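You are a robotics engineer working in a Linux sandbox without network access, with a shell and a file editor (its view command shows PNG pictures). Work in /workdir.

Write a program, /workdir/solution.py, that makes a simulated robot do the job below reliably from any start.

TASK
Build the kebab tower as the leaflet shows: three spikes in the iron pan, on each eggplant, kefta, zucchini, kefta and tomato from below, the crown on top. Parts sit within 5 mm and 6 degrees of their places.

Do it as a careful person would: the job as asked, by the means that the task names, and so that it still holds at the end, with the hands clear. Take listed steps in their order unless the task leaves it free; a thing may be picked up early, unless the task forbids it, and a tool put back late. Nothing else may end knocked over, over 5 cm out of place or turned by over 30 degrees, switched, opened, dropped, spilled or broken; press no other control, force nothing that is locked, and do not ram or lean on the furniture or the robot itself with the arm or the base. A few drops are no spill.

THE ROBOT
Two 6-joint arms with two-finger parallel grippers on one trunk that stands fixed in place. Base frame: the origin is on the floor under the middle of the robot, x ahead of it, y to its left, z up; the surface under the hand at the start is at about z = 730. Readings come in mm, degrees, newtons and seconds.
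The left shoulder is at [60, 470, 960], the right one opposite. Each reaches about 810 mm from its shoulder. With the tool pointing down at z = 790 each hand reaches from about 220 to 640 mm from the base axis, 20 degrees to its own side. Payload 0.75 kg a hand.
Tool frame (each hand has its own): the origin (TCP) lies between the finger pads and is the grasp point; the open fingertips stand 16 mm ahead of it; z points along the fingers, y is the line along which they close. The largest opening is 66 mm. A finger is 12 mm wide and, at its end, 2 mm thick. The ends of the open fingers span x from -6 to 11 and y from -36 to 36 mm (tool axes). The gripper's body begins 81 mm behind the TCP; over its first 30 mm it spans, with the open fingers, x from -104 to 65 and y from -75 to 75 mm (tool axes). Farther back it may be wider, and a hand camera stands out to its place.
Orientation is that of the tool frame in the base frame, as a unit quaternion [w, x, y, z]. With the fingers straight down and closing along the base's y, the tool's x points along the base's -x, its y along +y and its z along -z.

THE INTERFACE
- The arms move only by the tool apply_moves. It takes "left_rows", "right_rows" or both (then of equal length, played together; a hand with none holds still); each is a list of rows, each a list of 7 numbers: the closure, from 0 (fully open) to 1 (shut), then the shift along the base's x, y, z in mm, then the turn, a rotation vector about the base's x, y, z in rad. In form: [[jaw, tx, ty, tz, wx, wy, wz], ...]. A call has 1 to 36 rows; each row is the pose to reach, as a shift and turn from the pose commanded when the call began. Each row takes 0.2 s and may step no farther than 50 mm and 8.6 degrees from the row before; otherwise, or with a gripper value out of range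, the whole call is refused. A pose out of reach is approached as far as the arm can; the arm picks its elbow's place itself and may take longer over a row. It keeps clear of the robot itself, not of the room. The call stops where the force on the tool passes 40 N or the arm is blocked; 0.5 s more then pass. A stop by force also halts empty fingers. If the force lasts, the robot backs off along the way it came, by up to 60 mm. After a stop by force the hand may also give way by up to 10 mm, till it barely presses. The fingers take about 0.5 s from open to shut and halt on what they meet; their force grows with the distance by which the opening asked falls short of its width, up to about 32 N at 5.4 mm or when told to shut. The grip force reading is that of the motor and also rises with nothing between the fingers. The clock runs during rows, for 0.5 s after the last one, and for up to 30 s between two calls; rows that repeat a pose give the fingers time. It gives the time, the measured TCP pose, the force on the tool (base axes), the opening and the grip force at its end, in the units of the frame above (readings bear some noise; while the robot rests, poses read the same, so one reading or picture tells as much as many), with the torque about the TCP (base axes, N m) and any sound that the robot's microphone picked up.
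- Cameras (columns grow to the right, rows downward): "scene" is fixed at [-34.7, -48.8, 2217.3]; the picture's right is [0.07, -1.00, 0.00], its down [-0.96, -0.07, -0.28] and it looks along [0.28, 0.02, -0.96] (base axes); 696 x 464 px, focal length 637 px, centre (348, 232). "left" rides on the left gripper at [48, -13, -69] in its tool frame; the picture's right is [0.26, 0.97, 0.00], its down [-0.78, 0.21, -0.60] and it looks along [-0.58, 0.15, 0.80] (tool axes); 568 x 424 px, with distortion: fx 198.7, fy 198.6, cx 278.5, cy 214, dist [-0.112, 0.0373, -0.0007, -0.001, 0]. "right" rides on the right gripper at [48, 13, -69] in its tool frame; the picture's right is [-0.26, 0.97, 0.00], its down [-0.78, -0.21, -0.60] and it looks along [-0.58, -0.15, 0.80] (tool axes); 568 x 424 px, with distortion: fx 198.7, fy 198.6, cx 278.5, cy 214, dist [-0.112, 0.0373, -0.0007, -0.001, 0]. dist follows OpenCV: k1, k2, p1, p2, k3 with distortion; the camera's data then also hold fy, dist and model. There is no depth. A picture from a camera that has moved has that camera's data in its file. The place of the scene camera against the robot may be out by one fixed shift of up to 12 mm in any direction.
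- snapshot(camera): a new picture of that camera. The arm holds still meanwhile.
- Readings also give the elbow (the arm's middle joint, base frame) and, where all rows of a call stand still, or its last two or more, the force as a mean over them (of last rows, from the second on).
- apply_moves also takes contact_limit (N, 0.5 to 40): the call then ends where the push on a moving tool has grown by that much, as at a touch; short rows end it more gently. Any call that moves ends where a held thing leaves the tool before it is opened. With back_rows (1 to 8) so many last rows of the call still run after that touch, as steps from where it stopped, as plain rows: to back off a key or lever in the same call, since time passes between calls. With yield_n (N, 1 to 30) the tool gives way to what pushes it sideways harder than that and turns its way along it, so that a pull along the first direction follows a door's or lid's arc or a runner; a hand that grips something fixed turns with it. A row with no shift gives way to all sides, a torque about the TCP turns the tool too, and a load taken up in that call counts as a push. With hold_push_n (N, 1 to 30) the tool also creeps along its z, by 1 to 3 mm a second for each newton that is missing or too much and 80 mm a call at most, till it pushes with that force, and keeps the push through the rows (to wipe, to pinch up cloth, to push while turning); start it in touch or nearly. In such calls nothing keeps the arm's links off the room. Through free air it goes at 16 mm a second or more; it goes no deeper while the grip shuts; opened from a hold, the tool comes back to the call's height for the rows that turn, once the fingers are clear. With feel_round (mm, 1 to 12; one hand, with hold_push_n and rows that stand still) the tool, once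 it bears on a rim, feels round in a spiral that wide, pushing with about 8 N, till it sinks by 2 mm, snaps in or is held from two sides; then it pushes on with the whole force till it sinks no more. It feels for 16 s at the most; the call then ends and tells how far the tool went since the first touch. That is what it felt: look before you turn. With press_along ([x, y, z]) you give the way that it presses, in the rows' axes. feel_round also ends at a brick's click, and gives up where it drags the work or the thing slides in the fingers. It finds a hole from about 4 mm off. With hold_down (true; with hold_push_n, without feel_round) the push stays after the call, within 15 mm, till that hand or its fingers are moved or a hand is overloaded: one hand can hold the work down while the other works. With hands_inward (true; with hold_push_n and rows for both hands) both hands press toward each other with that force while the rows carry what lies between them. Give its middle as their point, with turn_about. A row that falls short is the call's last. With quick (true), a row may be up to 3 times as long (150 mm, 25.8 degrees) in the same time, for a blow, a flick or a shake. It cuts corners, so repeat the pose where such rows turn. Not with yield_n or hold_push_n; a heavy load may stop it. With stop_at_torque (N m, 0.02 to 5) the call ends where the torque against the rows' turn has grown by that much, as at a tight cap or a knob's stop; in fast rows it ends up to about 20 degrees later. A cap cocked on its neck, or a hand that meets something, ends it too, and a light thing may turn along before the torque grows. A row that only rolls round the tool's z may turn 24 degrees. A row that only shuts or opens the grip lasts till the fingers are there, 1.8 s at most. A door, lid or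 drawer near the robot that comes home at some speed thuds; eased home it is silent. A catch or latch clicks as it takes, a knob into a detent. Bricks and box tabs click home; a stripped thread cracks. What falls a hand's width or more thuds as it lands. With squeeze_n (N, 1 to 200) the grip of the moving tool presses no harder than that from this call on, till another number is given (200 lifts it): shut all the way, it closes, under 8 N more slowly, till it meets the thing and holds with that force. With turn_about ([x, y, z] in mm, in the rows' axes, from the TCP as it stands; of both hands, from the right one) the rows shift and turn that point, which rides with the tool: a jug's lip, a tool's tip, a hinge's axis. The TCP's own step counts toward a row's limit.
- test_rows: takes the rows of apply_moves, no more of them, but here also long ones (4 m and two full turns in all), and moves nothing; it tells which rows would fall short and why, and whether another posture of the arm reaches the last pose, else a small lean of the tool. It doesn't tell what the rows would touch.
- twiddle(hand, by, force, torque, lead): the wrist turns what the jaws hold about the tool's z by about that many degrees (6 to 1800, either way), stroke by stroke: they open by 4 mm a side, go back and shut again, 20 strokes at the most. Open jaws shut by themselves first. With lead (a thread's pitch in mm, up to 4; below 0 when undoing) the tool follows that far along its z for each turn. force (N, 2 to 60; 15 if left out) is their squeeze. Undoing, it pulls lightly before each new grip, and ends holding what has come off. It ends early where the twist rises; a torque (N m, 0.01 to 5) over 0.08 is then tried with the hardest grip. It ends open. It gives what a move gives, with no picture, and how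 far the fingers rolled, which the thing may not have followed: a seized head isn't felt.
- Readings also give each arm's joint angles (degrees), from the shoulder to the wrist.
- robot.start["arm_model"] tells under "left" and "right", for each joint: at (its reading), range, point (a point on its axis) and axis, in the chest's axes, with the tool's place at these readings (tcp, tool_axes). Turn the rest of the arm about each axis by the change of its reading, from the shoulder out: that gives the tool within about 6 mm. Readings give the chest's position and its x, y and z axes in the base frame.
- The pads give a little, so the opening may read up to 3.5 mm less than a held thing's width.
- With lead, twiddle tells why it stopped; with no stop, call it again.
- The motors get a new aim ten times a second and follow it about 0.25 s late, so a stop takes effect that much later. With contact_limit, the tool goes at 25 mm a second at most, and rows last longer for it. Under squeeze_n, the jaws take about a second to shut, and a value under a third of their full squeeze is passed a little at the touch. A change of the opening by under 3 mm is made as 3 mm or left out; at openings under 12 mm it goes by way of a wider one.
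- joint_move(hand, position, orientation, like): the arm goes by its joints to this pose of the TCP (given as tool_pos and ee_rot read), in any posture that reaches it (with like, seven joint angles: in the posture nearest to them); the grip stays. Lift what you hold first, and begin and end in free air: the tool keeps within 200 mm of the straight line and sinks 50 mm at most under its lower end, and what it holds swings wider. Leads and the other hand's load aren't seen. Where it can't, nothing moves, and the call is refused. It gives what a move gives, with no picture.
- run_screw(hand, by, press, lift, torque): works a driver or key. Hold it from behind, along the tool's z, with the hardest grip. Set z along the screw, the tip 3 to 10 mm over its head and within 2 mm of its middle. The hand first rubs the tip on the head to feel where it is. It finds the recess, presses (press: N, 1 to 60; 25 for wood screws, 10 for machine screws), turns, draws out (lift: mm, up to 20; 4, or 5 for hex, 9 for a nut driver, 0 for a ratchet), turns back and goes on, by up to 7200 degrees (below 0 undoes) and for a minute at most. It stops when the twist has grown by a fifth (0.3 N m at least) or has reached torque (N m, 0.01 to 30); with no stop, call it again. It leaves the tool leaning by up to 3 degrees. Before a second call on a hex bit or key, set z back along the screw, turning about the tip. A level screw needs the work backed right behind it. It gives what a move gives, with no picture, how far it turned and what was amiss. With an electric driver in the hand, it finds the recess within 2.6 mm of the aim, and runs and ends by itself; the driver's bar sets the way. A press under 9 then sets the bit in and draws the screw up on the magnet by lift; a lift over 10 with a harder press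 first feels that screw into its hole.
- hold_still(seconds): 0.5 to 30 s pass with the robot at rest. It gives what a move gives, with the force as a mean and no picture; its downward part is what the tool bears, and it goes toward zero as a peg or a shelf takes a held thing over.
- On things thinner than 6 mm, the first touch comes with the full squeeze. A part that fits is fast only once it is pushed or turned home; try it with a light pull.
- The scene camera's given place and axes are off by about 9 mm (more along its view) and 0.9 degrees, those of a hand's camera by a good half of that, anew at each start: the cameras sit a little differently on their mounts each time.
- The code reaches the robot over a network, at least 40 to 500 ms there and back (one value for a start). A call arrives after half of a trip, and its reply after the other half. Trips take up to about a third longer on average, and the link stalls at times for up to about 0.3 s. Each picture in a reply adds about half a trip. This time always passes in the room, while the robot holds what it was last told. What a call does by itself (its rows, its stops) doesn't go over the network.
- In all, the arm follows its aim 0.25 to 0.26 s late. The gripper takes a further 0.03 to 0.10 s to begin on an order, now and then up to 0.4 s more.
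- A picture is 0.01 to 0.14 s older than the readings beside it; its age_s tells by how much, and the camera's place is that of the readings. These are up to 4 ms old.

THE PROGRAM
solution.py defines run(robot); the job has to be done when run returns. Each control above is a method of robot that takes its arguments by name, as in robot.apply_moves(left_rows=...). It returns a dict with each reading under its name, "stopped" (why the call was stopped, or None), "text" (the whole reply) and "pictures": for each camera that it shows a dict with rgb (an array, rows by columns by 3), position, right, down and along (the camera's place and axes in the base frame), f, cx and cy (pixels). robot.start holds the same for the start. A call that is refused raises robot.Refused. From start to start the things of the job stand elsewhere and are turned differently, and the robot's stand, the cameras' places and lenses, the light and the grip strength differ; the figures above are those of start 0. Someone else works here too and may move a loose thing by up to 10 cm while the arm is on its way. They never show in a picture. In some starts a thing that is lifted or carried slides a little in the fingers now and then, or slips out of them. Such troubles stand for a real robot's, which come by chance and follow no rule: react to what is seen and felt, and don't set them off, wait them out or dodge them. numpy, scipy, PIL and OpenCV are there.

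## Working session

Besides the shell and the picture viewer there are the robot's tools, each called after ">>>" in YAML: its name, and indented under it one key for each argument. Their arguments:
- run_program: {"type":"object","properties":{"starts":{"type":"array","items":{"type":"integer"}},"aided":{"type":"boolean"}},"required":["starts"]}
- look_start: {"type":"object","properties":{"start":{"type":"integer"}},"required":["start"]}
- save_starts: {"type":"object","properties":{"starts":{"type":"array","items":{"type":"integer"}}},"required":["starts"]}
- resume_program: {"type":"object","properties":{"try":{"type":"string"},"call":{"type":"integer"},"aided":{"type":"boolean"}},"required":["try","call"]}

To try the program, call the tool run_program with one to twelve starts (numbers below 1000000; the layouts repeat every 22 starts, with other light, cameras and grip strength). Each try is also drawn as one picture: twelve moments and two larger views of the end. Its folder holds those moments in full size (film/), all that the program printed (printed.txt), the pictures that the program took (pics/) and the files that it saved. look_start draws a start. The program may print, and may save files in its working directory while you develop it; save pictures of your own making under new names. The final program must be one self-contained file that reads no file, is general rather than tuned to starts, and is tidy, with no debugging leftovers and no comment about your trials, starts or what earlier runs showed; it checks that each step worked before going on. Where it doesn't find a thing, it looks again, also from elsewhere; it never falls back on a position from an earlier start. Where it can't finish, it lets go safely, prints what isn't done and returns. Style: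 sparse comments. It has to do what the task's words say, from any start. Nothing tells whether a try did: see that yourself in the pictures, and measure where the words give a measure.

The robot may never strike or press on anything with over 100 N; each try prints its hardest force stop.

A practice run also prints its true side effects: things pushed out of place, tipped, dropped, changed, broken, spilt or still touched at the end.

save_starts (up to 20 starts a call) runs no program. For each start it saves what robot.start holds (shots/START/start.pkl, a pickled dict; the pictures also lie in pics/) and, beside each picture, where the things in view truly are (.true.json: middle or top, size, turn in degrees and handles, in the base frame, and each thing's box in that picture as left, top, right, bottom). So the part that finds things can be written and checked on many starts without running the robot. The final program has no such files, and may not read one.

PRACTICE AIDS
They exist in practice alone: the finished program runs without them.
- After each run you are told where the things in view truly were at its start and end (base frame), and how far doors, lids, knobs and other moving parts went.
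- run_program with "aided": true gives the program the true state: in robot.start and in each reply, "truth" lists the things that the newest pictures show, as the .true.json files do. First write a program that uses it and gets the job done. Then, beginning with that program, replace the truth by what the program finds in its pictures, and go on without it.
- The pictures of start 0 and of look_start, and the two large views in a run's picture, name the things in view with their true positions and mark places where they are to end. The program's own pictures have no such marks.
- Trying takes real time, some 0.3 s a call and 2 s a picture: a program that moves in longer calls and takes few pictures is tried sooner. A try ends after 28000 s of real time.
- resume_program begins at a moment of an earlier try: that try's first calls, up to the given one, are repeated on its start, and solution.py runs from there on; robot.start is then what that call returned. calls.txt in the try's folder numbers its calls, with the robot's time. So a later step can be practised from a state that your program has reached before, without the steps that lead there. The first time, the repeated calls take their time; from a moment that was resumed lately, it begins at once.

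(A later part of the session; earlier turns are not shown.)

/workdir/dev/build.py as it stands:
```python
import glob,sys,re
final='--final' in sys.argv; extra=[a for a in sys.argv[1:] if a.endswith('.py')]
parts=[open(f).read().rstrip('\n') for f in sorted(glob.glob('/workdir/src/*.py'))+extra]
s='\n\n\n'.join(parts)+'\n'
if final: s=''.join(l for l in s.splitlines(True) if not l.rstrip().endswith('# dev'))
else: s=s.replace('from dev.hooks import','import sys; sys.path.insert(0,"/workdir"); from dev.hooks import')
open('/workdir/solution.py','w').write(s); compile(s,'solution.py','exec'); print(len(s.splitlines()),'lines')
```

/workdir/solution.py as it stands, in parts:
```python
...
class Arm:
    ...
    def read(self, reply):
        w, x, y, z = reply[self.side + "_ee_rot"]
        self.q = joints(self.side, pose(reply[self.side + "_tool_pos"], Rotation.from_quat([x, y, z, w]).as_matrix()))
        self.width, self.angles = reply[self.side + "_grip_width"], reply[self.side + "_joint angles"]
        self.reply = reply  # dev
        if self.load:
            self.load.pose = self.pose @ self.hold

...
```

```bash
cd /workdir && python3 dev/build.py && wc -l solution.py src/*.py && python3 -c "import ast;ast.parse(open('solution.py').read())" && cat src/h_job.py
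```

```text
1504 lines
  1504 solution.py
    62 src/a_head.py
   137 src/b_shapes.py
   176 src/c_view.py
   217 src/d_find.py
   166 src/e_arm.py
    65 src/f_calib.py
   192 src/g_plan.py
   475 src/h_job.py
  2994 total
# ---------------------------------------------------------------- the job

OUTLOOKS = np.array([(340, 450, 950, 10, -14), (420, 370, 950, 30, 5), (340, 270, 950, -25, -14), (310, 80, 950, 5, -8),
                     (400, 80, 960, 30, 35), (430, 170, 960, -30, 35), (520, 420, 960, -30, 25)])
SQUEEZE = {"spike": 25, "crown": 25}
CROWN_DEPTH, GAP, ENTRY = 12.0, 7.0, 9.0
RELAY_COST, ATTEMPTS = 80, 7


class Stuck(Trouble):
    """What is known of the table allows no next step."""


def cheapest(cost):
    return np.unravel_index(cost.argmin(), cost.shape)


class Cook:
    def __init__(self, robot):
        self.arms, self.scene = [Arm(robot, side) for side in SHOULDERS], Scene()
        self.dice = np.random.default_rng(0)

    def other(self, arm):
        return self.arms[arm is self.arms[0]]

    # ---- moving

    def travel(self, arm, goal):
        other = self.other(arm)
        beside = balls(other, other.q, other.width, other.load)
        clash = self.scene.clearance(arm, arm.solve(raised(goal, np.array([0, -40]))), WIDEST, self.scene.bodies, beside=beside)[0] < 10
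        if not other.load and (clash or not self.scene.route(arm, goal, beside)):
            self.drive(other, rest_pose(other))
        self.drive(arm, goal)

    def drive(self, arm, goal):
        other = self.other(arm)
        route = self.scene.route(arm, goal, balls(other, other.q, other.width, other.load))
        if not route:
            raise Stuck(f"there is no free way for the {arm.side} arm")
        legs = [arm.sweep(a, b) for a, b in zip(route, route[1:]) if norm(a - b) > 1e-4]
        if not arm.synced:
            arm.sync()
        if legs:
            arm.play(np.vstack(legs))

    def rest(self):
        for arm in self.arms:
            self.travel(arm, rest_pose(arm))

    # ---- knowing what lies where

    def tour(self, spread=0):
        """Views of the whole table from the empty hands."""
        views = []
        self.rest()
        for arm in self.arms:
            if not arm.load:
                arm.set_jaws(WIDEST)
                for place in OUTLOOKS + spread * self.dice.uniform(-1, 1, OUTLOOKS.shape) * [30, 40, 0, 25, 6]:
                    if strain(arm.solve(outlook(arm, *place))) < NEVER:
                        self.travel(arm, outlook(arm, *place))
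                        views.append(arm.look())
                self.travel(arm, rest_pose(arm))
        return views

    def survey(self):
        scene, views = self.scene, self.tour()
        for arm in self.arms:
            fit_mount(arm, [view for view in views if view.arm is arm])
        calibrate(self.arms, views)
        self.locate_pan(views)
        scene.ground, scene.wall = find_fixtures(views, scene.pan)
        self.notice(views)
        trace("scene", ground=scene.ground, wall=scene.wall, arms=[(a.offsets, a.tool, a.mount) for a in self.arms])  # dev
        show("survey", views, scene.bodies)  # dev
        if self.missing():
            self.notice(self.tour(1))

    def locate_pan(self, views):
        """Finds the pan, and with it what has been built on it."""
        scene = self.scene
        if scene.tower and agreement(nearest(views, scene.pan.at(60 * UP)), scene.pan, scene.tower) > 0.5:
            return
        pan = find_pan(views, 0.5 if scene.tower else 0.6)
        if pan is None:
            raise Stuck("the pan is not to be seen")
        seeing = nearest(views, pan.at(60 * UP), 6)
        if scene.tower:
            def moved(yaw):
                return pose(np.r_[pan.p[:2], scene.pan.p[2]], spin(yaw) @ scene.pan.R) @ inv(scene.pan.pose)

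            def merit(yaw):
                tower = [body.copy(moved(yaw)) for body in scene.tower]
                return sum(agreement(seeing[:3], body, tower) for body in tower) - abs(yaw) / 400

            shift = moved(max(range(-60, 61, 2), key=merit))
            for body in [*scene.tower, scene.pan]:
                body.pose = shift @ body.pose
        else:
            scene.pan = turn_pan(seeing, pan)
            refine(seeing, [(scene.pan, doubt(2, 1, 0, 2))])
        note("found pan", scene.pan.p, bearing(scene.pan.R[:, 0]))  # dev

    def missing(self):
        known = [body.kind for body in self.scene.bodies + [arm.load for arm in self.arms if arm.load]]
        return [kind for kind, count in NEEDED.items() if known.count(kind) < count]

    def notice(self, views, near=None):
        """Adds the loose things in these views that are not known yet."""
        scene, found = self.scene, []
        for view in views:
            view.screens = view.screens + scene.tower
        for view, food in sorted(((v, f) for v in views for f in find_food(v, near, scene.loose, len(views) == 1)), key=lambda pair: norm(pair[0].C - pair[1].p)):
            if all(gap(food.p, body.p) > 30 for body in scene.loose + found) and norm(food.p - view.C) < 480:
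                food = fit_food(nearest(views, food.p, 3) or [view], food, 4, scene.loose)
                found += [food] * int(food.score > 0.62 and all(gap(food.p, body.p) > 30 for body in scene.loose + found))
        scene.loose += found
        if len(views) > 1 and set(FOOD) & set(self.missing()):
            for view in views:
                extra = [food for food in find_food(view, near, scene.loose) if food.score > 0.72 and food.kind in self.missing()]
                scene.loose += extra
                found += extra
        if "spike" in self.missing():
            found += [spike for spike in find_spikes(views) if all(gap(spike.p, body.p) > 30 for body in scene.bodies)]
        if "crown" in self.missing():
            found += filter(None, [find_crown(views)])
        scene.loose += [body for body in found if body.kind not in FOOD]
        scene.rack += [Body("rack", [*body.p[:2], TABLE]) for body in found if body.kind == "spike"]
        for body in found:  # dev
            note("found", body.kind, body.p, "lean", body.lean, "score", body.score)  # dev

    def look_again(self):
        views = self.tour(1)
        self.scene.loose = []
        self.locate_pan(views)
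        self.notice(views)
        show("survey", views, self.scene.bodies)  # dev
        return views

    def confirm(self, view, body, reach):
        """Measures a loose thing anew. False if it is not where it was."""
        others, fresh = [other for other in self.scene.bodies if other is not body], body.copy()
        if len(outline(view, body, others)[0]) < 20:
            return False
        if body.kind in FOOD:
            fresh = fit_food([view], body, reach, others)
        else:
            seek([view], fresh, slides(reach, reach / 8), others)
            refine([view], [(fresh, doubt(3, 1, 0.6, 3 * (body.kind == "crown")))], others)
        score = support(view, fresh, others)
        note("  confirm", body.kind, fresh.p - body.p, "lean", fresh.lean, "score", score)  # dev
        show("confirm", [view], [fresh])  # dev
        if score < 0.58 or body.kind in FOOD and food_kind(view, fresh, others) not in (None, body.kind) and score < 0.8:
            return False
        body.pose = fresh.pose
        return True

    def find_again(self, arm, part, reach):
        view = arm.look()
        if self.confirm(view, part, reach):
            return view
        self.scene.loose.remove(part)
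        self.notice([view])
        raise Trouble(f"the {part.kind} is not where it was")

    # ---- taking and laying down

    def fetch(self, kind, sockets):
        """Takes a part of this kind in a hand that can bring it to the first of the sockets."""
        scene, seats = self.scene, [self.seat(kind, k) for k in sockets]
        parts = [body for body in scene.loose if body.kind == kind]
        if not parts:
            raise Stuck(f"no {kind} is to be seen")
        cost = scene.rate_jobs(self.arms, parts, seats)
        least = cost.min((0, 3, 4))
        chosen, served = linear_sum_assignment(np.minimum(least, RELAY_COST + 0.01 * np.minimum(least, 1000)))
        best = chosen[served == 0][0] if 0 in served else 0
        if least[best, 0] >= NEVER:
            best = least[:, 0].argmin()
        note("FETCH", kind, sockets[0], parts[best].p, "costs", least.T.ravel())  # dev
        if least[best, 0] >= NEVER:
            self.pass_on(parts, seats[0])
            return self.fetch(kind, sockets)
        arm, *turn = cheapest(cost[:, best, 0])
        self.pick(self.arms[arm], parts[best], TURNS[tuple(turn)])
        return self.arms[arm]

    def pass_on(self, parts, seat=None, future=None):
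        """Lays a part where a hand can take it that reaches the seat, or that has room beside the future tower."""
        scene, kind = self.scene, parts[0].kind
        spots = scene.spots(kind, np.array([380, 0, 0]), 10) if kind != "spike" else []
        if spots:
            if seat:
                onward = scene.rate_jobs(self.arms, spots, [seat]).min((0, 2, 3, 4))
            else:
                onward = np.array([min(future.rate_pick(arm, spot).min() for arm in self.arms) for spot in spots])
            cost = scene.rate_jobs(self.arms, parts, spots) + onward[:, None, None]
        if not spots or cost.min() >= NEVER:
            raise Stuck(f"no hand can bring the {kind} to its place")
        arm, part, spot, *turn = cheapest(cost)
        note("RELAY", arm, parts[part].p, spots[spot].p, cost.min())  # dev
        self.pick(self.arms[arm], parts[part], TURNS[tuple(turn)])
        self.lay_down(self.arms[arm], spots[spot])

    def pick(self, arm, part, turn):
        scene, width, hover = self.scene, GRIP_WIDTH[part.kind], HOVER.get(part.kind, 50)
        note("  pick", arm.side, "heading", bearing((part.R @ turn)[:, 2]), "tilt", np.degrees(np.arccos(-turn[2, 2])), "rise", scene.grasps(part, turn)[1])  # dev
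        arm.set_jaws(WIDEST)
        self.travel(arm, raised(scene.grasps(part, turn)[0], hover))
        view = self.find_again(arm, part, 10)
        for other in scene.loose:
            if other is not part and gap(other.p, part.p) < 100:
                self.confirm(view, other, 6)
        self.notice([view], part.p)
        goal = scene.grasps(part, turn)[0]
        if scene.rate(arm, goal[None], width + 14, [part], margin=-3)[0] >= NEVER:
            raise Trouble(f"there is no room for this grip on the {part.kind}")
        arm.set_jaws(width + 14)
        arm.glide(raised(goal, 0.7 * hover), raised(goal, 10))
        self.find_again(arm, part, 4)
        goal = scene.grasps(part, turn)[0]
        for within in (2.5, 3.5, 4.5):
            arm.poise(goal)
            if norm(goal[:3, 3] - arm.pose[:3, 3]) < within:
                break
        else:
            part.shunned.append(turn)
            raise Trouble(f"the hand does not get down to the {part.kind}")
        arm.grip(0, SQUEEZE.get(part.kind, 5))
        note("  gripped", arm.width, "of", width, "miss", (inv(goal) @ arm.pose)[:3, 3], arm.reply[arm.side + "_grip_force"])  # dev
        if not arm.grips(part.kind):
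            arm.grip(width + 14)
            part.shunned.append(turn)
            raise Trouble(f"the {part.kind} was not gripped")
        scene.loose.remove(part)
        arm.load, arm.hold, arm.origin = part, inv(arm.pose) @ part.pose, arm.pose
        arm.hold[1, 3] -= (arm.hold @ [0, 0, GRIP_HEIGHT.get(part.kind, 0), 1])[1]
        arm.glide(raised(arm.pose, 45), pace=8)
        self.follow_load(arm, arm.look())

    def follow_load(self, arm, view):
        """Finds the load anew between the fingers, where it may have slid."""
        load, axes = arm.load, arm.pose[:3, :3]
        if not arm.grips(load.kind):
            raise Trouble(f"the {load.kind} has left the hand")
        fits = []
        for reach in (2, 6, 12):
            fresh, moves = load.copy(), grid(span(reach, reach / 4), span(reach, reach / 4), np.radians(span(2 * reach, reach / 2)))
            turns, lever = moves[:, 2:] * axes[:, 1], fresh.p - arm.pose[:3] @ [*PAD, 1]
            seek([view], fresh, np.c_[moves[:, :2] @ axes.T[::2] + rot(turns) @ lever - lever, turns], penalty=0.01)
            if load.kind != "spike" or reach > 2:
                refine([view], [(fresh, doubt(2, 2, 3, 2 * (load.kind == "crown")))])
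            fits.append((support(view, fresh) - reach / 100, fresh))
            if fits[-1][0] > 0.72:
                break
        score, fresh = max(fits, key=lambda fit: fit[0])
        note("  in hand", len(fits), (inv(arm.pose) @ fresh.pose)[:3, 3], (fresh.p - load.p) @ axes, "lean", fresh.lean, "score", score, "width", arm.width)  # dev
        show("in hand", [view], [fresh])  # dev
        if score < 0.42:
            raise Stuck(f"the {load.kind} is not to be made out in the hand")
        load.pose, arm.hold = fresh.pose, inv(arm.pose) @ fresh.pose

    def approach(self, arm, seat):
        """Brings the load over a seat. Returns the height at which it can be let go."""
        turns = about(2, np.radians(np.arange(0, 360, 360 / symmetry(seat.kind))))
        T = pose(seat.p, seat.R @ turns) @ inv(arm.hold)
        cost, height = self.scene.rate_fit(arm, T, seat)
        best = cost.argmin()
        note("  approach", "cost", cost[best], "height", height[best], "heading", bearing(T[best][:3, 2]), np.degrees(arm.solve(T[best])))  # dev
        if cost[best] >= NEVER:
            raise Stuck(f"the {seat.kind} can't reach its place as it is held")
        self.travel(arm, raised(T[best], seat.above + 8))
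        return height[best]

    def aim(self, arm, seat, height):
        """The hand's pose that puts its load on the seat's axis, so high above it."""
        load = arm.load
        R = rot(np.cross(load.axis, seat.axis)) @ load.R
        if load.kind == "crown":
            R = spin(wrap(bearing(seat.R[:, 0]) - bearing(R[:, 0]), 120)) @ R
        return pose(seat.at(height * UP), R) @ inv(arm.hold)

    def lay_down(self, arm, spot):
        part = arm.load
        self.approach(arm, spot)
        self.follow_load(arm, arm.look())
        arm.glide(self.aim(arm, spot, 16))
        arm.poise(self.aim(arm, spot, 1))
        arm.grip(GRIP_WIDTH[part.kind] + 12)
        arm.load, part.shunned = None, []
        part.R = spin(bearing(part.R[:, 0]) * (part.kind == "crown"))
        self.scene.loose.append(part)
        arm.glide(raised(arm.pose, 50))
        self.find_again(arm, part, 8)

    # ---- fitting a part to the tower

    def seat(self, kind, k):
        stacks = self.scene.stacks
        if kind == "spike":
            return Seat(kind, self.scene.pan.at(CORNERS[k] + SOCKET_FLOOR * UP), np.eye(3), SOCKET - SOCKET_FLOOR + GAP)
        if kind == "crown":
            tips = np.array([stack[0].at(SPIKE * UP) for stack in stacks[:3]])
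            yaw = np.angle(((tips - tips.mean(0)) @ [1, 1j, 0]) @ (CORNERS @ [1, -1j, 0]), deg=True)
            return Seat(kind, tips.mean(0) - CROWN_DEPTH * UP, spin(yaw), CROWN_DEPTH + GAP)
        spike, half = stacks[k][0], FOOD[kind][1]
        level = COLLAR + sum(2 * FOOD[food.kind][1] for food in stacks[k][1:]) + half
        return Seat(kind, spike.at(level * UP), spike.R, SPIKE - level + half + GAP, SPIKE - level - half - 6)

    def measure(self, arm, k):
        """Sees the load and what it goes on from two sides. Returns its seat and how far its lower end is from there."""
        scene, load, own, side = self.scene, arm.load, arm.look(), self.other(arm).look()
        side.screens += own.screens
        self.follow_load(arm, own)
        if load.kind == "spike":
            bases = [(scene.pan, doubt(3, 1, 0.3, 1.5))]
        else:
            bases = [(stack[0], doubt(2, 1, 1, 0)) for stack in (scene.stacks[:3] if load.kind == "crown" else [scene.stacks[k]])]
        others, twin = scene.bodies + [load], load.copy()
        seek([side], twin, np.c_[grid(span(7, 1), span(7, 1), [0]) @ side.R.T, np.zeros((225, 3))], scene.bodies, 0.005)
        side.C = side.C + load.p - twin.p
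        before = [base.pose for base, _ in bases]
        for base, _ in bases:
            if sum(len(outline(view, base, others)[0]) for view in (own, side)) > 12:
                seek([own, side], base, slides(6, 0.5), others, 0.008)
        refine([own, side], [(load, doubt(1, 1, 2, 2 * (load.kind == "crown"))), *bases], others, [(side, doubt(2, 2, 0.3, 0.3))], (3, 2, 2, 2))
        arm.hold = inv(arm.pose) @ load.pose
        scores = np.array([[support(view, body, others) for view in (own, side)] for body in [load] + [base for base, _ in bases]])
        note("  measure", "side shift", load.p - twin.p, "base moved", *[b.p - c[:3, 3] for (b, _), c in zip(bases, before)], "lean", load.lean, bases[0][0].lean, "scores", scores.ravel())  # dev
        show("measure", [own, side], [load] + [b for b, _ in bases])  # dev
        for (base, _), was in zip(bases, before):
            for food in next((stack[1:] for stack in scene.stacks if base in stack), []):
                food.pose = base.pose @ inv(was) @ food.pose
        if 0 < scores[1:].max() < 0.45 or scores[0, 1] < 0.4:
            raise Stuck(f"the place for the {load.kind} is not to be made out")
        seat, bottom = self.seat(load.kind, k), BULK[load.kind][0][1]
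        miss = (load.at(bottom * UP) - seat.at(bottom * UP)) @ seat.R
        note("  miss", miss, "above", seat.above, "force", arm.reply[arm.side + "_force"])  # dev
        return seat, miss

    def watch(self, arm, k, lowest):
        """Sets the other hand where its camera sees the fit from the side."""
        scene, helper, seat = self.scene, self.other(arm), self.seat(arm.load.kind, k)
        path = arm.solve(raised(self.aim(arm, seat, 0), np.linspace(seat.above + 10, lowest, 3)))
        point = seat.at((seat.above + (15 if seat.kind == "spike" else -10)) * UP)
        helper.set_jaws(WIDEST)
        self.travel(helper, scene.lookout(helper, point, arm, path, scene.stacks[k] + [scene.pan]))

    def enter(self, arm, k):
        """Lines the load up and lowers it till it has caught. Returns its seat."""
        seat, miss = self.measure(arm, k)
        for _ in range(6):
            if norm(miss[:2]) < 2.5 and -5 < miss[2] - seat.above < 12 and norm(arm.load.axis - seat.axis) < 0.06:
                arm.poise(self.aim(arm, seat, seat.above - 2), self.aim(arm, seat, seat.above - GAP - ENTRY))
                seat, miss = self.measure(arm, k)
                if norm(miss[:2]) < 4 and miss[2] < seat.above - GAP - 4.5 and norm(arm.load.axis - seat.axis) < 0.12:
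                    return seat
                note("  NOT ENTERED")  # dev
                arm.glide(raised(arm.pose, GAP + ENTRY + 5))
            arm.poise(self.aim(arm, seat, seat.above))
            seat, miss = self.measure(arm, k)
        raise Stuck(f"the {arm.load.kind} does not go in")

    def fit(self, arm, k):
        load = arm.load
        lowest = self.approach(arm, self.seat(load.kind, k))
        self.watch(arm, k, lowest)
        clear = arm.pose[2, 3] + {"spike": 45, "crown": 25}.get(load.kind, 5)
        try:
            arm.glide(self.aim(arm, self.enter(arm, k), lowest), pace=9)
            arm.grip(GRIP_WIDTH[load.kind] + 10)
            arm.load = None
        finally:
            self.check_grip(arm)
            arm.glide(raised(arm.pose, max(clear - arm.pose[2, 3], 0)))
        own, side = arm.look(), self.other(arm).look()
        side.screens += own.screens
        if not self.seated([own, side], load.kind, k):
            raise Stuck(f"the {load.kind} is not seen in its place")

    def seated(self, views, kind, k):
        """Whether a part is seen in its seat. If so, it now counts to the tower."""
        scene, seat = self.scene, self.seat(kind, k)
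        part = Body(kind, seat.p, seat.R)
        seek(views, part, grid(span(3, 1), span(3, 1), span(5, 1), [0], [0], [0]), scene.bodies, 0.01)
        refine(views, [(part, doubt(2, 3, 2, 2 * (kind == "crown")))], scene.bodies, [(view, doubt(1, 1, 0.2, 0.2)) for view in views[1:]], (3, 2, 2))
        scores = np.array([support(view, part, scene.bodies) for view in views])
        note("  PLACED", kind, part.p - seat.p, part.lean, scores, [food_kind(v, part, scene.bodies) for v in views])  # dev
        show("placed", views, [part] + scene.stacks[k])  # dev
        coloured = kind not in FOOD or any(food_kind(view, part, scene.bodies) == kind for view in views)
        if scores.max() < (0.62 if coloured else 0.85) or gap(part.p, seat.p) > 6 or abs(part.p[2] - seat.p[2]) > 8 or part.lean > 7:
            return False
        part.pose = pose(np.r_[part.p[:2], seat.p[2]], part.R) if kind == "spike" else seat.pose
        scene.stacks[k].append(part)
        return True

    # ---- the whole

    def check_grip(self, arm):
        """Forgets a load that has slipped out."""
        if arm.load:
            arm.grip(0, SQUEEZE.get(arm.load.kind, 5))
            if not arm.grips(arm.load.kind):
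                note("LOST", arm.load.kind, arm.load.p)  # dev
                arm.grip(GRIP_WIDTH[arm.load.kind] + 10)
                arm.load = None

    def set_aside(self, arm):
        """Lays the load on a free spot near by."""
        for spot in self.scene.spots(arm.load.kind, (SHOULDERS[arm.side] + [800, 0, 0]) * [0.45, 0.35, 1], 8):
            with suppress(Stuck):
                return self.lay_down(arm, spot)

    def recover(self, kind, k, stuck):
        """Takes stock after a mishap. True if the part turns out to be in its seat."""
        for arm in self.arms:
            self.check_grip(arm)
            if stuck and arm.load and arm.load.kind != "spike":
                self.set_aside(arm)
        if stuck or kind in self.missing():
            views = self.look_again()
            for view in views:
                view.screens = view.screens[:1]
            return kind in self.missing() and self.seated(nearest(views, self.seat(kind, k).p, 3) or views, kind, k)

    def add(self, kind, sockets):
        """Fits one part to the first of the sockets, trying anew after a mishap."""
        last = None
        for _ in range(ATTEMPTS):
            try:
                if last and self.recover(kind, sockets[0], isinstance(last, Stuck)):
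                    return
                holder = next((arm for arm in self.arms if arm.load), None)
                return self.fit(holder or self.fetch(kind, sockets), sockets[0])
            except Trouble as trouble:
                print(f"Trying again: {trouble}.")
                note("TROUBLE", trouble)  # dev
                last = trouble
                self.stucks = getattr(self, "stucks", 0) + isinstance(last, Stuck)  # dev
                if self.stucks > 3: break  # dev
        raise Trouble(f"the {kind} could not be fitted")

    def clear_site(self):
        """Moves the parts that no hand could take once the tower stands in the way."""
        scene, future = self.scene, copy(self.scene)
        future.loose, future.stacks = [], [[Body("skewer", scene.pan.at(corner))] for corner in CORNERS]
        for part in list(scene.loose):
            if part.kind in FOOD and min(future.rate_pick(arm, part).min() for arm in self.arms) > 25:
                try:
                    self.pass_on([part], future=future)
                except Trouble as trouble:
                    note("TROUBLE", trouble)  # dev
                    for arm in self.arms:
                        self.check_grip(arm)

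    def build(self):
        self.survey()
        self.clear_site()
        order = list(np.argsort(-norm(self.scene.pan.at(CORNERS) - SHOULDERS["right"], axis=1)))
        for kind in ["spike", *LAYERS]:
            for done in range(3):
                self.add(kind, order[done:])
        self.add("crown", [3])
        self.rest()


def run(robot):
    from dev.hooks import Counted; robot = Counted(robot)  # dev
    try:
        Cook(robot).build()
    except Trouble as trouble:
        print("Not done:", trouble)
    finally:  # dev
        finish()  # dev
```

>>> run_program:
  starts: [8,9,10,11,12,13,14,15]

```text
start 8: the program ran to its end; ended at 1088 s after 454 calls; force stops 0; side effects: none; picture: runs/014_start8/film.png
truly, at the start (base frame, mm): iron drip pan middle [471.0, -37.0, 745.0], turned -84.0 degrees; steel spike middle [518.0, -188.0, 820.0], turned -96.0 degrees; steel spike middle [512.0, -243.0, 820.0], turned -96.0 degrees; steel spike middle [506.0, -297.0, 820.0], turned -96.0 degrees; eggplant round middle [321.0, 265.0, 749.0], turned -62.0 degrees; eggplant round middle [655.0, 297.0, 741.0], turned 120.0 degrees; eggplant round middle [313.0, 7.0, 741.0], turned 43.0 degrees; kefta patty middle [274.0, -378.0, 747.0], turned 135.0 degrees; kefta patty middle [292.0, -166.0, 747.0], turned -106.0 degrees; kefta patty middle [437.0, -394.0, 750.0], turned -13.0 degrees; zucchini round middle [518.0, 393.0, 740.0], turned -130.0 degrees; zucchini round middle [445.0, 311.0, 748.0], turned -1.0 degrees; zucchini round middle [275.0, -72.0, 740.0], turned -142.0 degrees; kefta patty middle [587.0, -363.0, 742.0], turned -176.0 degrees; kefta patty middle [390.0, -197.0, 750.0], turned -79.0 degrees; kefta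 patty middle [721.0, -442.0, 742.0], turned 136.0 degrees
truly, at the end (base frame, mm): iron drip pan middle [471.0, -37.0, 745.0], turned -84.0 degrees; steel spike middle [441.0, 3.0, 826.0], turned -61.0 degrees; eggplant round middle [521.0, -31.0, 781.0], turned 17.0 degrees; eggplant round middle [441.0, 4.0, 781.0], turned 89.0 degrees; eggplant round middle [451.0, -82.0, 781.0], turned 49.0 degrees; kefta patty middle [441.0, 4.0, 848.0], turned 6.0 degrees; kefta patty middle [450.0, -83.0, 804.0], turned -153.0 degrees; kefta patty middle [451.0, -84.0, 848.0], turned 78.0 degrees; zucchini round middle [442.0, 3.0, 826.0], turned -142.0 degrees; zucchini round middle [520.0, -32.0, 826.0], turned 49.0 degrees; zucchini round middle [451.0, -84.0, 826.0], turned 151.0 degrees; kefta patty middle [521.0, -32.0, 804.0], turned -122.0 degrees; kefta patty middle [521.0, -31.0, 848.0], turned -121.0 degrees; kefta patty middle [441.0, 4.0, 804.0], turned 142.0 degrees; small tomato middle [451.0, -83.0, 875.0], turned -144.0 degrees; small tomato middle [441.0, 4.0, 875.0], turned 24.0 degrees
Trying again: there is no room for this grip on the kefta.
Trying again: the crown is not where it was.

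start 9: the program ran to its end; ended at 1020 s after 455 calls; force stops 0; side effects: none; picture: runs/014_start9/film.png
truly, at the start (base frame, mm): iron drip pan middle [492.0, -95.0, 745.0], turned -95.0 degrees; steel spike middle [568.0, -272.0, 820.0], turned -85.0 degrees; steel spike middle [573.0, -327.0, 820.0], turned -85.0 degrees; steel spike middle [578.0, -382.0, 820.0], turned -85.0 degrees; eggplant round middle [432.0, 61.0, 749.0], turned 177.0 degrees; eggplant round middle [510.0, 221.0, 749.0], turned 81.0 degrees; eggplant round middle [272.0, 37.0, 741.0], turned 56.0 degrees; kefta patty middle [383.0, -294.0, 750.0], turned 145.0 degrees; kefta patty middle [667.0, -262.0, 742.0], turned -166.0 degrees; kefta patty middle [291.0, -390.0, 746.0], turned -53.0 degrees; zucchini round middle [265.0, 154.0, 740.0], turned 80.0 degrees; zucchini round middle [270.0, 230.0, 740.0], turned 88.0 degrees; zucchini round middle [305.0, -49.0, 740.0], turned 23.0 degrees; kefta patty middle [421.0, -438.0, 750.0], turned -126.0 degrees; kefta patty middle [308.0, -160.0, 742.0], turned -104.0 degrees; kefta patty middle [448.0, -566.0, 742.0], turned 50.0 degrees
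truly, at the end (base frame, mm): iron drip pan middle [492.0, -95.0, 745.0], turned -95.0 degrees; eggplant round middle [463.0, -135.0, 781.0], turned 159.0 degrees; eggplant round middle [470.0, -49.0, 781.0], turned 6.0 degrees; eggplant round middle [542.0, -99.0, 781.0], turned 19.0 degrees; kefta patty middle [542.0, -99.0, 848.0], turned -102.0 degrees; kefta patty middle [463.0, -136.0, 804.0], turned -149.0 degrees; kefta patty middle [464.0, -136.0, 848.0], turned 170.0 degrees; zucchini round middle [463.0, -136.0, 826.0], turned 2.0 degrees; zucchini round middle [471.0, -49.0, 826.0], turned -171.0 degrees; zucchini round middle [542.0, -99.0, 826.0], turned 23.0 degrees; kefta patty middle [471.0, -49.0, 848.0], turned -5.0 degrees; kefta patty middle [471.0, -49.0, 804.0], turned -88.0 degrees; kefta patty middle [542.0, -98.0, 804.0], turned -173.0 degrees; small tomato middle [470.0, -49.0, 875.0], turned -125.0 degrees; small tomato middle [541.0, -99.0, 875.0], turned -112.0 degrees; small tomato middle [463.0, -135.0, 875.0], turned -50.0 degrees

start 10: the program ran to its end; ended at 1005 s after 453 calls; force stops 0; side effects: none; picture: runs/014_start10/film.png
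truly, at the start (base frame, mm): iron drip pan middle [464.0, -1.0, 745.0], turned -96.0 degrees; steel spike middle [536.0, -190.0, 820.0], turned -94.0 degrees; steel spike middle [532.0, -245.0, 820.0], turned -94.0 degrees; steel spike middle [528.0, -300.0, 820.0], turned -94.0 degrees; eggplant round middle [583.0, 244.0, 741.0], turned -33.0 degrees; eggplant round middle [297.0, 407.0, 741.0], turned -36.0 degrees; eggplant round middle [294.0, 136.0, 748.0], turned -49.0 degrees; kefta patty middle [302.0, -447.0, 742.0], turned -115.0 degrees; kefta patty middle [360.0, -348.0, 750.0], turned 84.0 degrees; kefta patty middle [497.0, -419.0, 742.0], turned -77.0 degrees; zucchini round middle [488.0, 251.0, 748.0], turned 95.0 degrees; zucchini round middle [450.0, 323.0, 748.0], turned -171.0 degrees; zucchini round middle [376.0, 324.0, 748.0], turned 12.0 degrees; kefta patty middle [307.0, -15.0, 742.0], turned -146.0 degrees; kefta patty middle [736.0, -228.0, 742.0], turned -165.0 degrees; kefta patty middle [270.0, -202.0, 742.0], turned 172.0 degrees
truly, at the end (base frame, mm): iron drip pan middle [464.0, -1.0, 745.0], turned -96.0 degrees; steel spike middle [514.0, -6.0, 826.0], turned -34.0 degrees; steel spike middle [444.0, 45.0, 826.0], turned -28.0 degrees; steel spike middle [435.0, -41.0, 826.0], turned -63.0 degrees; eggplant round middle [444.0, 45.0, 781.0], turned -75.0 degrees; eggplant round middle [434.0, -42.0, 781.0], turned -156.0 degrees; eggplant round middle [515.0, -5.0, 781.0], turned -43.0 degrees; kefta patty middle [444.0, 45.0, 848.0], turned 47.0 degrees; kefta patty middle [513.0, -5.0, 848.0], turned -137.0 degrees; kefta patty middle [435.0, -40.0, 804.0], turned 32.0 degrees; zucchini round middle [435.0, -41.0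, 826.0], turned 23.0 degrees; zucchini round middle [444.0, 44.0, 826.0], turned 111.0 degrees; zucchini round middle [514.0, -5.0, 826.0], turned -108.0 degrees; kefta patty middle [443.0, 46.0, 804.0], turned -164.0 degrees; kefta patty middle [736.0, -228.0, 742.0], turned -165.0 degrees; kefta patty middle [514.0, -5.0, 804.0], turned 88.0 degrees
Trying again: no hand can bring the kefta to its place.
Trying again: no hand can bring the kefta to its place.
Trying again: there is no room for this grip on the kefta.
Trying again: no hand can bring the kefta to its place.
Trying again: no hand can bring the kefta to its place.
Not done: the kefta could not be fitted

start 11: the program ran to its end; ended at 1382 s after 602 calls; force stops 0; side effects: none; picture: runs/014_start11/film.png
truly, at the start (base frame, mm): iron drip pan middle [432.0, -33.0, 745.0], turned 177.0 degrees; steel spike middle [595.0, -200.0, 820.0], turned -90.0 degrees; steel spike middle [595.0, -255.0, 820.0], turned -90.0 degrees; steel spike middle [595.0, -310.0, 820.0], turned -90.0 degrees; eggplant round middle [507.0, 290.0, 749.0], turned 58.0 degrees; eggplant round middle [623.0, 378.0, 741.0], turned 57.0 degrees; eggplant round middle [388.0, 139.0, 749.0], turned 72.0 degrees; kefta patty middle [595.0, 4.0, 742.0], turned 46.0 degrees; kefta patty middle [670.0, -304.0, 742.0], turned 158.0 degrees; kefta patty middle [327.0, -417.0, 742.0], turned -173.0 degrees; zucchini round middle [390.0, 222.0, 748.0], turned -150.0 degrees; zucchini round middle [583.0, 205.0, 748.0], turned 0.0 degrees; kefta patty middle [522.0, -181.0, 750.0], turned 111.0 degrees; kefta patty middle [630.0, -130.0, 742.0], turned -18.0 degrees; kefta patty middle [415.0, -429.0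, 746.0], turned -83.0 degrees; small tomato middle [507.0, 388.0, 745.0], turned -136.0 degrees
truly, at the end (base frame, mm): iron drip pan middle [432.0, -33.0, 745.0], turned 177.0 degrees; steel spike middle [391.0, -5.0, 826.0], turned -53.0 degrees; steel spike middle [477.0, -10.0, 826.0], turned -50.0 degrees; steel spike middle [429.0, -83.0, 826.0], turned -59.0 degrees; eggplant round middle [477.0, -10.0, 781.0], turned 57.0 degrees; eggplant round middle [390.0, -5.0, 781.0], turned 45.0 degrees; eggplant round middle [429.0, -83.0, 781.0], turned 96.0 degrees; kefta patty middle [477.0, -11.0, 848.0], turned 30.0 degrees; kefta patty middle [391.0, -5.0, 804.0], turned -172.0 degrees; kefta patty middle [428.0, -83.0, 804.0], turned 6.0 degrees; zucchini round middle [429.0, -83.0, 826.0], turned 131.0 degrees; zucchini round middle [477.0, -11.0, 826.0], turned 109.0 degrees; zucchini round middle [390.0, -4.0, 826.0], turned -30.0 degrees; kefta patty middle [439.0, -148.0, 747.0], turned 137.0 degrees; kefta patty middle [645.0, -84.0, 742.0], turned -109.0 degrees; kefta patty middle [478.0, -11.0, 804.0], turned 46.0 degrees
Trying again: the right arm stopped short (None).
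Trying again: the hand does not get down to the kefta.
Trying again: the hand does not get down to the kefta.
Trying again: the hand does not get down to the kefta.
Trying again: the kefta is not where it was.
Trying again: the kefta is not where it was.
Trying again: the kefta is not where it was.
Trying again: the kefta is not where it was.
Trying again: the kefta is not where it was.
Trying again: the kefta is not where it was.
Trying again: the kefta is not where it was.
Not done: the kefta could not be fitted

start 12: the program ran to its end; ended at 948 s after 444 calls; force stops 0; side effects: none; picture: runs/014_start12/film.png
truly, at the start (base frame, mm): iron drip pan middle [499.0, 19.0, 745.0], turned -91.0 degrees; steel spike middle [543.0, -137.0, 820.0], turned -82.0 degrees; steel spike middle [551.0, -192.0, 820.0], turned -82.0 degrees; steel spike middle [558.0, -246.0, 820.0], turned -82.0 degrees; eggplant round middle [510.0, 219.0, 749.0], turned 111.0 degrees; eggplant round middle [353.0, 217.0, 749.0], turned -112.0 degrees; eggplant round middle [365.0, 439.0, 741.0], turned -162.0 degrees; kefta patty middle [290.0, -409.0, 742.0], turned -77.0 degrees; kefta patty middle [405.0, -401.0, 742.0], turned -50.0 degrees; kefta patty middle [649.0, -219.0, 742.0], turned 148.0 degrees; zucchini round middle [358.0, 308.0, 748.0], turned -85.0 degrees; zucchini round middle [485.0, 399.0, 745.0], turned -156.0 degrees; zucchini round middle [318.0, 65.0, 740.0], turned -64.0 degrees; kefta patty middle [506.0, -430.0, 742.0], turned 173.0 degrees; kefta patty middle [354.0, -274.0, 750.0], turned 134.0 degrees; kefta patty middle [281.0, -145.0, 747.0], turned -161.0 degrees
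truly, at the end (base frame, mm): iron drip pan middle [499.0, 19.0, 745.0], turned -91.0 degrees; eggplant round middle [476.0, 63.0, 781.0], turned 58.0 degrees; eggplant round middle [550.0, 18.0, 781.0], turned -41.0 degrees; eggplant round middle [473.0, -25.0, 781.0], turned 84.0 degrees; kefta patty middle [549.0, 17.0, 848.0], turned -148.0 degrees; kefta patty middle [476.0, 62.0, 848.0], turned -92.0 degrees; kefta patty middle [472.0, -25.0, 804.0], turned 173.0 degrees; zucchini round middle [549.0, 17.0, 826.0], turned -12.0 degrees; zucchini round middle [475.0, 62.0, 826.0], turned 79.0 degrees; zucchini round middle [473.0, -24.0, 826.0], turned -81.0 degrees; kefta patty middle [549.0, 17.0, 804.0], turned 149.0 degrees; kefta patty middle [473.0, -24.0, 848.0], turned 64.0 degrees; kefta patty middle [476.0, 62.0, 804.0], turned -89.0 degrees; small tomato middle [548.0, 18.0, 875.0], turned 113.0 degrees; small tomato middle [474.0, -25.0, 875.0], turned 54.0 degrees; small tomato middle [474.0, 62.0, 875.0], turned -99.0 degrees

start 13: the program ran to its end; ended at 290 s after 120 calls; force stops 0; side effects: kt spike0 is still touched; picture: runs/014_start13/film.png
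truly, at the start (base frame, mm): iron drip pan middle [522.0, 6.0, 745.0], turned -90.0 degrees; steel spike middle [545.0, -150.0, 820.0], turned -90.0 degrees; steel spike middle [545.0, -205.0, 820.0], turned -90.0 degrees; steel spike middle [545.0, -260.0, 820.0], turned -90.0 degrees; eggplant round middle [480.0, 429.0, 741.0], turned -100.0 degrees; eggplant round middle [384.0, 203.0, 749.0], turned -141.0 degrees; eggplant round middle [277.0, 109.0, 741.0], turned -162.0 degrees; kefta patty middle [450.0, -427.0, 742.0], turned 153.0 degrees; kefta patty middle [685.0, -279.0, 742.0], turned -3.0 degrees; kefta patty middle [419.0, -273.0, 750.0], turned 114.0 degrees; zucchini round middle [461.0, 242.0, 748.0], turned -150.0 degrees; zucchini round middle [551.0, 261.0, 748.0], turned 58.0 degrees; zucchini round middle [565.0, 348.0, 747.0], turned -48.0 degrees; kefta patty middle [317.0, -208.0, 746.0], turned -77.0 degrees; kefta patty middle [354.0, -406.0, 742.0], turned 96.0 degrees; kefta patty middle [275.0, -94.0, 742.0], turned 46.0 degrees
truly, at the end (base frame, mm): iron drip pan middle [522.0, 6.0, 745.0], turned -90.0 degrees; steel spike middle [564.0, 2.0, 887.0], turned -3.0 degrees; steel spike middle [545.0, -205.0, 820.0], turned -90.0 degrees; steel spike middle [545.0, -260.0, 820.0], turned -90.0 degrees; eggplant round middle [480.0, 429.0, 741.0], turned -100.0 degrees; eggplant round middle [384.0, 203.0, 749.0], turned -141.0 degrees; eggplant round middle [277.0, 109.0, 741.0], turned -162.0 degrees; kefta patty middle [450.0, -427.0, 742.0], turned 153.0 degrees; kefta patty middle [685.0, -279.0, 742.0], turned -3.0 degrees; kefta patty middle [419.0, -273.0, 750.0], turned 114.0 degrees; zucchini round middle [461.0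, 242.0, 748.0], turned -150.0 degrees; zucchini round middle [551.0, 261.0, 748.0], turned 58.0 degrees; zucchini round middle [565.0, 348.0, 747.0], turned -48.0 degrees; kefta patty middle [317.0, -208.0, 746.0], turned -77.0 degrees; kefta patty middle [354.0, -406.0, 742.0], turned 96.0 degrees; kefta patty middle [275.0, -94.0, 742.0], turned 46.0 degrees
Trying again: the spike is not to be made out in the hand.
Trying again: the place for the spike is not to be made out.
Trying again: the place for the spike is not to be made out.
Trying again: the place for the spike is not to be made out.
Not done: the spike could not be fitted

start 14: the program ran to its end; ended at 1013 s after 443 calls; force stops 0; side effects: none; picture: runs/014_start14/film.png
truly, at the start (base frame, mm): iron drip pan middle [515.0, -36.0, 745.0], turned -89.0 degrees; steel spike middle [575.0, -232.0, 820.0], turned -93.0 degrees; steel spike middle [572.0, -287.0, 820.0], turned -93.0 degrees; steel spike middle [569.0, -342.0, 820.0], turned -93.0 degrees; eggplant round middle [487.0, 123.0, 749.0], turned -111.0 degrees; eggplant round middle [404.0, 270.0, 749.0], turned 176.0 degrees; eggplant round middle [307.0, 170.0, 741.0], turned -134.0 degrees; kefta patty middle [361.0, -87.0, 742.0], turned -176.0 degrees; kefta patty middle [688.0, -258.0, 742.0], turned 154.0 degrees; kefta patty middle [392.0, -445.0, 742.0], turned 176.0 degrees; zucchini round middle [524.0, 383.0, 740.0], turned -22.0 degrees; zucchini round middle [383.0, 384.0, 740.0], turned 93.0 degrees; zucchini round middle [649.0, 165.0, 740.0], turned 64.0 degrees; kefta patty middle [671.0, -351.0, 742.0], turned 32.0 degrees; kefta patty middle [398.0, -177.0, 750.0], turned 1.0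 degrees; kefta patty middle [365.0, -257.0, 750.0], turned -120.0 degrees
truly, at the end (base frame, mm): iron drip pan middle [515.0, -36.0, 745.0], turned -89.0 degrees; eggplant round middle [490.0, 7.0, 781.0], turned -159.0 degrees; eggplant round middle [566.0, -35.0, 781.0], turned -125.0 degrees; eggplant round middle [491.0, -80.0, 781.0], turned 179.0 degrees; kefta patty middle [490.0, 8.0, 804.0], turned -157.0 degrees; kefta patty middle [566.0, -36.0, 804.0], turned -166.0 degrees; kefta patty middle [565.0, -35.0, 848.0], turned 128.0 degrees; zucchini round middle [491.0, -80.0, 826.0], turned -141.0 degrees; zucchini round middle [565.0, -34.0, 826.0], turned 170.0 degrees; zucchini round middle [490.0, 7.0, 826.0], turned 41.0 degrees; kefta patty middle [491.0, -80.0, 804.0], turned 59.0 degrees; kefta patty middle [492.0, -80.0, 848.0], turned 7.0 degrees; kefta patty middle [489.0, 6.0, 848.0], turned -179.0 degrees; small tomato middle [488.0, 7.0, 875.0], turned -117.0 degrees; small tomato middle [492.0, -80.0, 875.0], turned 72.0 degrees; small tomato middle [564.0, -35.0, 875.0], turned 123.0 degrees

start 15: the program ran to its end; ended at 498 s after 247 calls; force stops 0; side effects: none; picture: runs/014_start15/film.png
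truly, at the start (base frame, mm): iron drip pan middle [530.0, -40.0, 745.0], turned -90.0 degrees; steel spike middle [635.0, -196.0, 820.0], turned -100.0 degrees; steel spike middle [626.0, -250.0, 820.0], turned -100.0 degrees; steel spike middle [616.0, -304.0, 820.0], turned -100.0 degrees; eggplant round middle [693.0, 395.0, 741.0], turned -44.0 degrees; eggplant round middle [322.0, 176.0, 741.0], turned -138.0 degrees; eggplant round middle [676.0, 94.0, 741.0], turned 175.0 degrees; kefta patty middle [377.0, -263.0, 750.0], turned 36.0 degrees; kefta patty middle [506.0, -282.0, 750.0], turned 76.0 degrees; kefta patty middle [397.0, -366.0, 750.0], turned 81.0 degrees; zucchini round middle [560.0, 243.0, 748.0], turned 163.0 degrees; zucchini round middle [682.0, 170.0, 740.0], turned 160.0 degrees; zucchini round middle [423.0, 97.0, 748.0], turned 152.0 degrees; kefta patty middle [327.0, -163.0, 742.0], turned 134.0 degrees; kefta patty middle [491.0, -480.0, 742.0], turned 2.0 degrees; kefta patty middle [382.0, -490.0, 742.0], turned -12.0 degrees
truly, at the end (base frame, mm): iron drip pan middle [530.0, -40.0, 745.0], turned -90.0 degrees; steel spike middle [580.0, -40.0, 826.0], turned -58.0 degrees; steel spike middle [505.0, 3.0, 826.0], turned -38.0 degrees; steel spike middle [505.0, -83.0, 826.0], turned -77.0 degrees; eggplant round middle [506.0, 3.0, 781.0], turned -74.0 degrees; eggplant round middle [580.0, -40.0, 781.0], turned -149.0 degrees; eggplant round middle [676.0, 94.0, 741.0], turned 175.0 degrees; kefta patty middle [377.0, -263.0, 750.0], turned 36.0 degrees; kefta patty middle [506.0, -282.0, 750.0], turned 76.0 degrees; kefta patty middle [397.0, -366.0, 750.0], turned 81.0 degrees; zucchini round middle [560.0, 243.0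, 748.0], turned 163.0 degrees; zucchini round middle [682.0, 170.0, 740.0], turned 160.0 degrees; zucchini round middle [423.0, 97.0, 748.0], turned 152.0 degrees; kefta patty middle [327.0, -163.0, 742.0], turned 134.0 degrees; kefta patty middle [491.0, -480.0, 742.0], turned 2.0 degrees; kefta patty middle [382.0, -490.0, 742.0], turned -12.0 degrees
Trying again: no hand can bring the eggplant to its place.
Trying again: no hand can bring the eggplant to its place.
Trying again: no hand can bring the eggplant to its place.
Trying again: no hand can bring the eggplant to its place.
Not done: the eggplant could not be fitted
```

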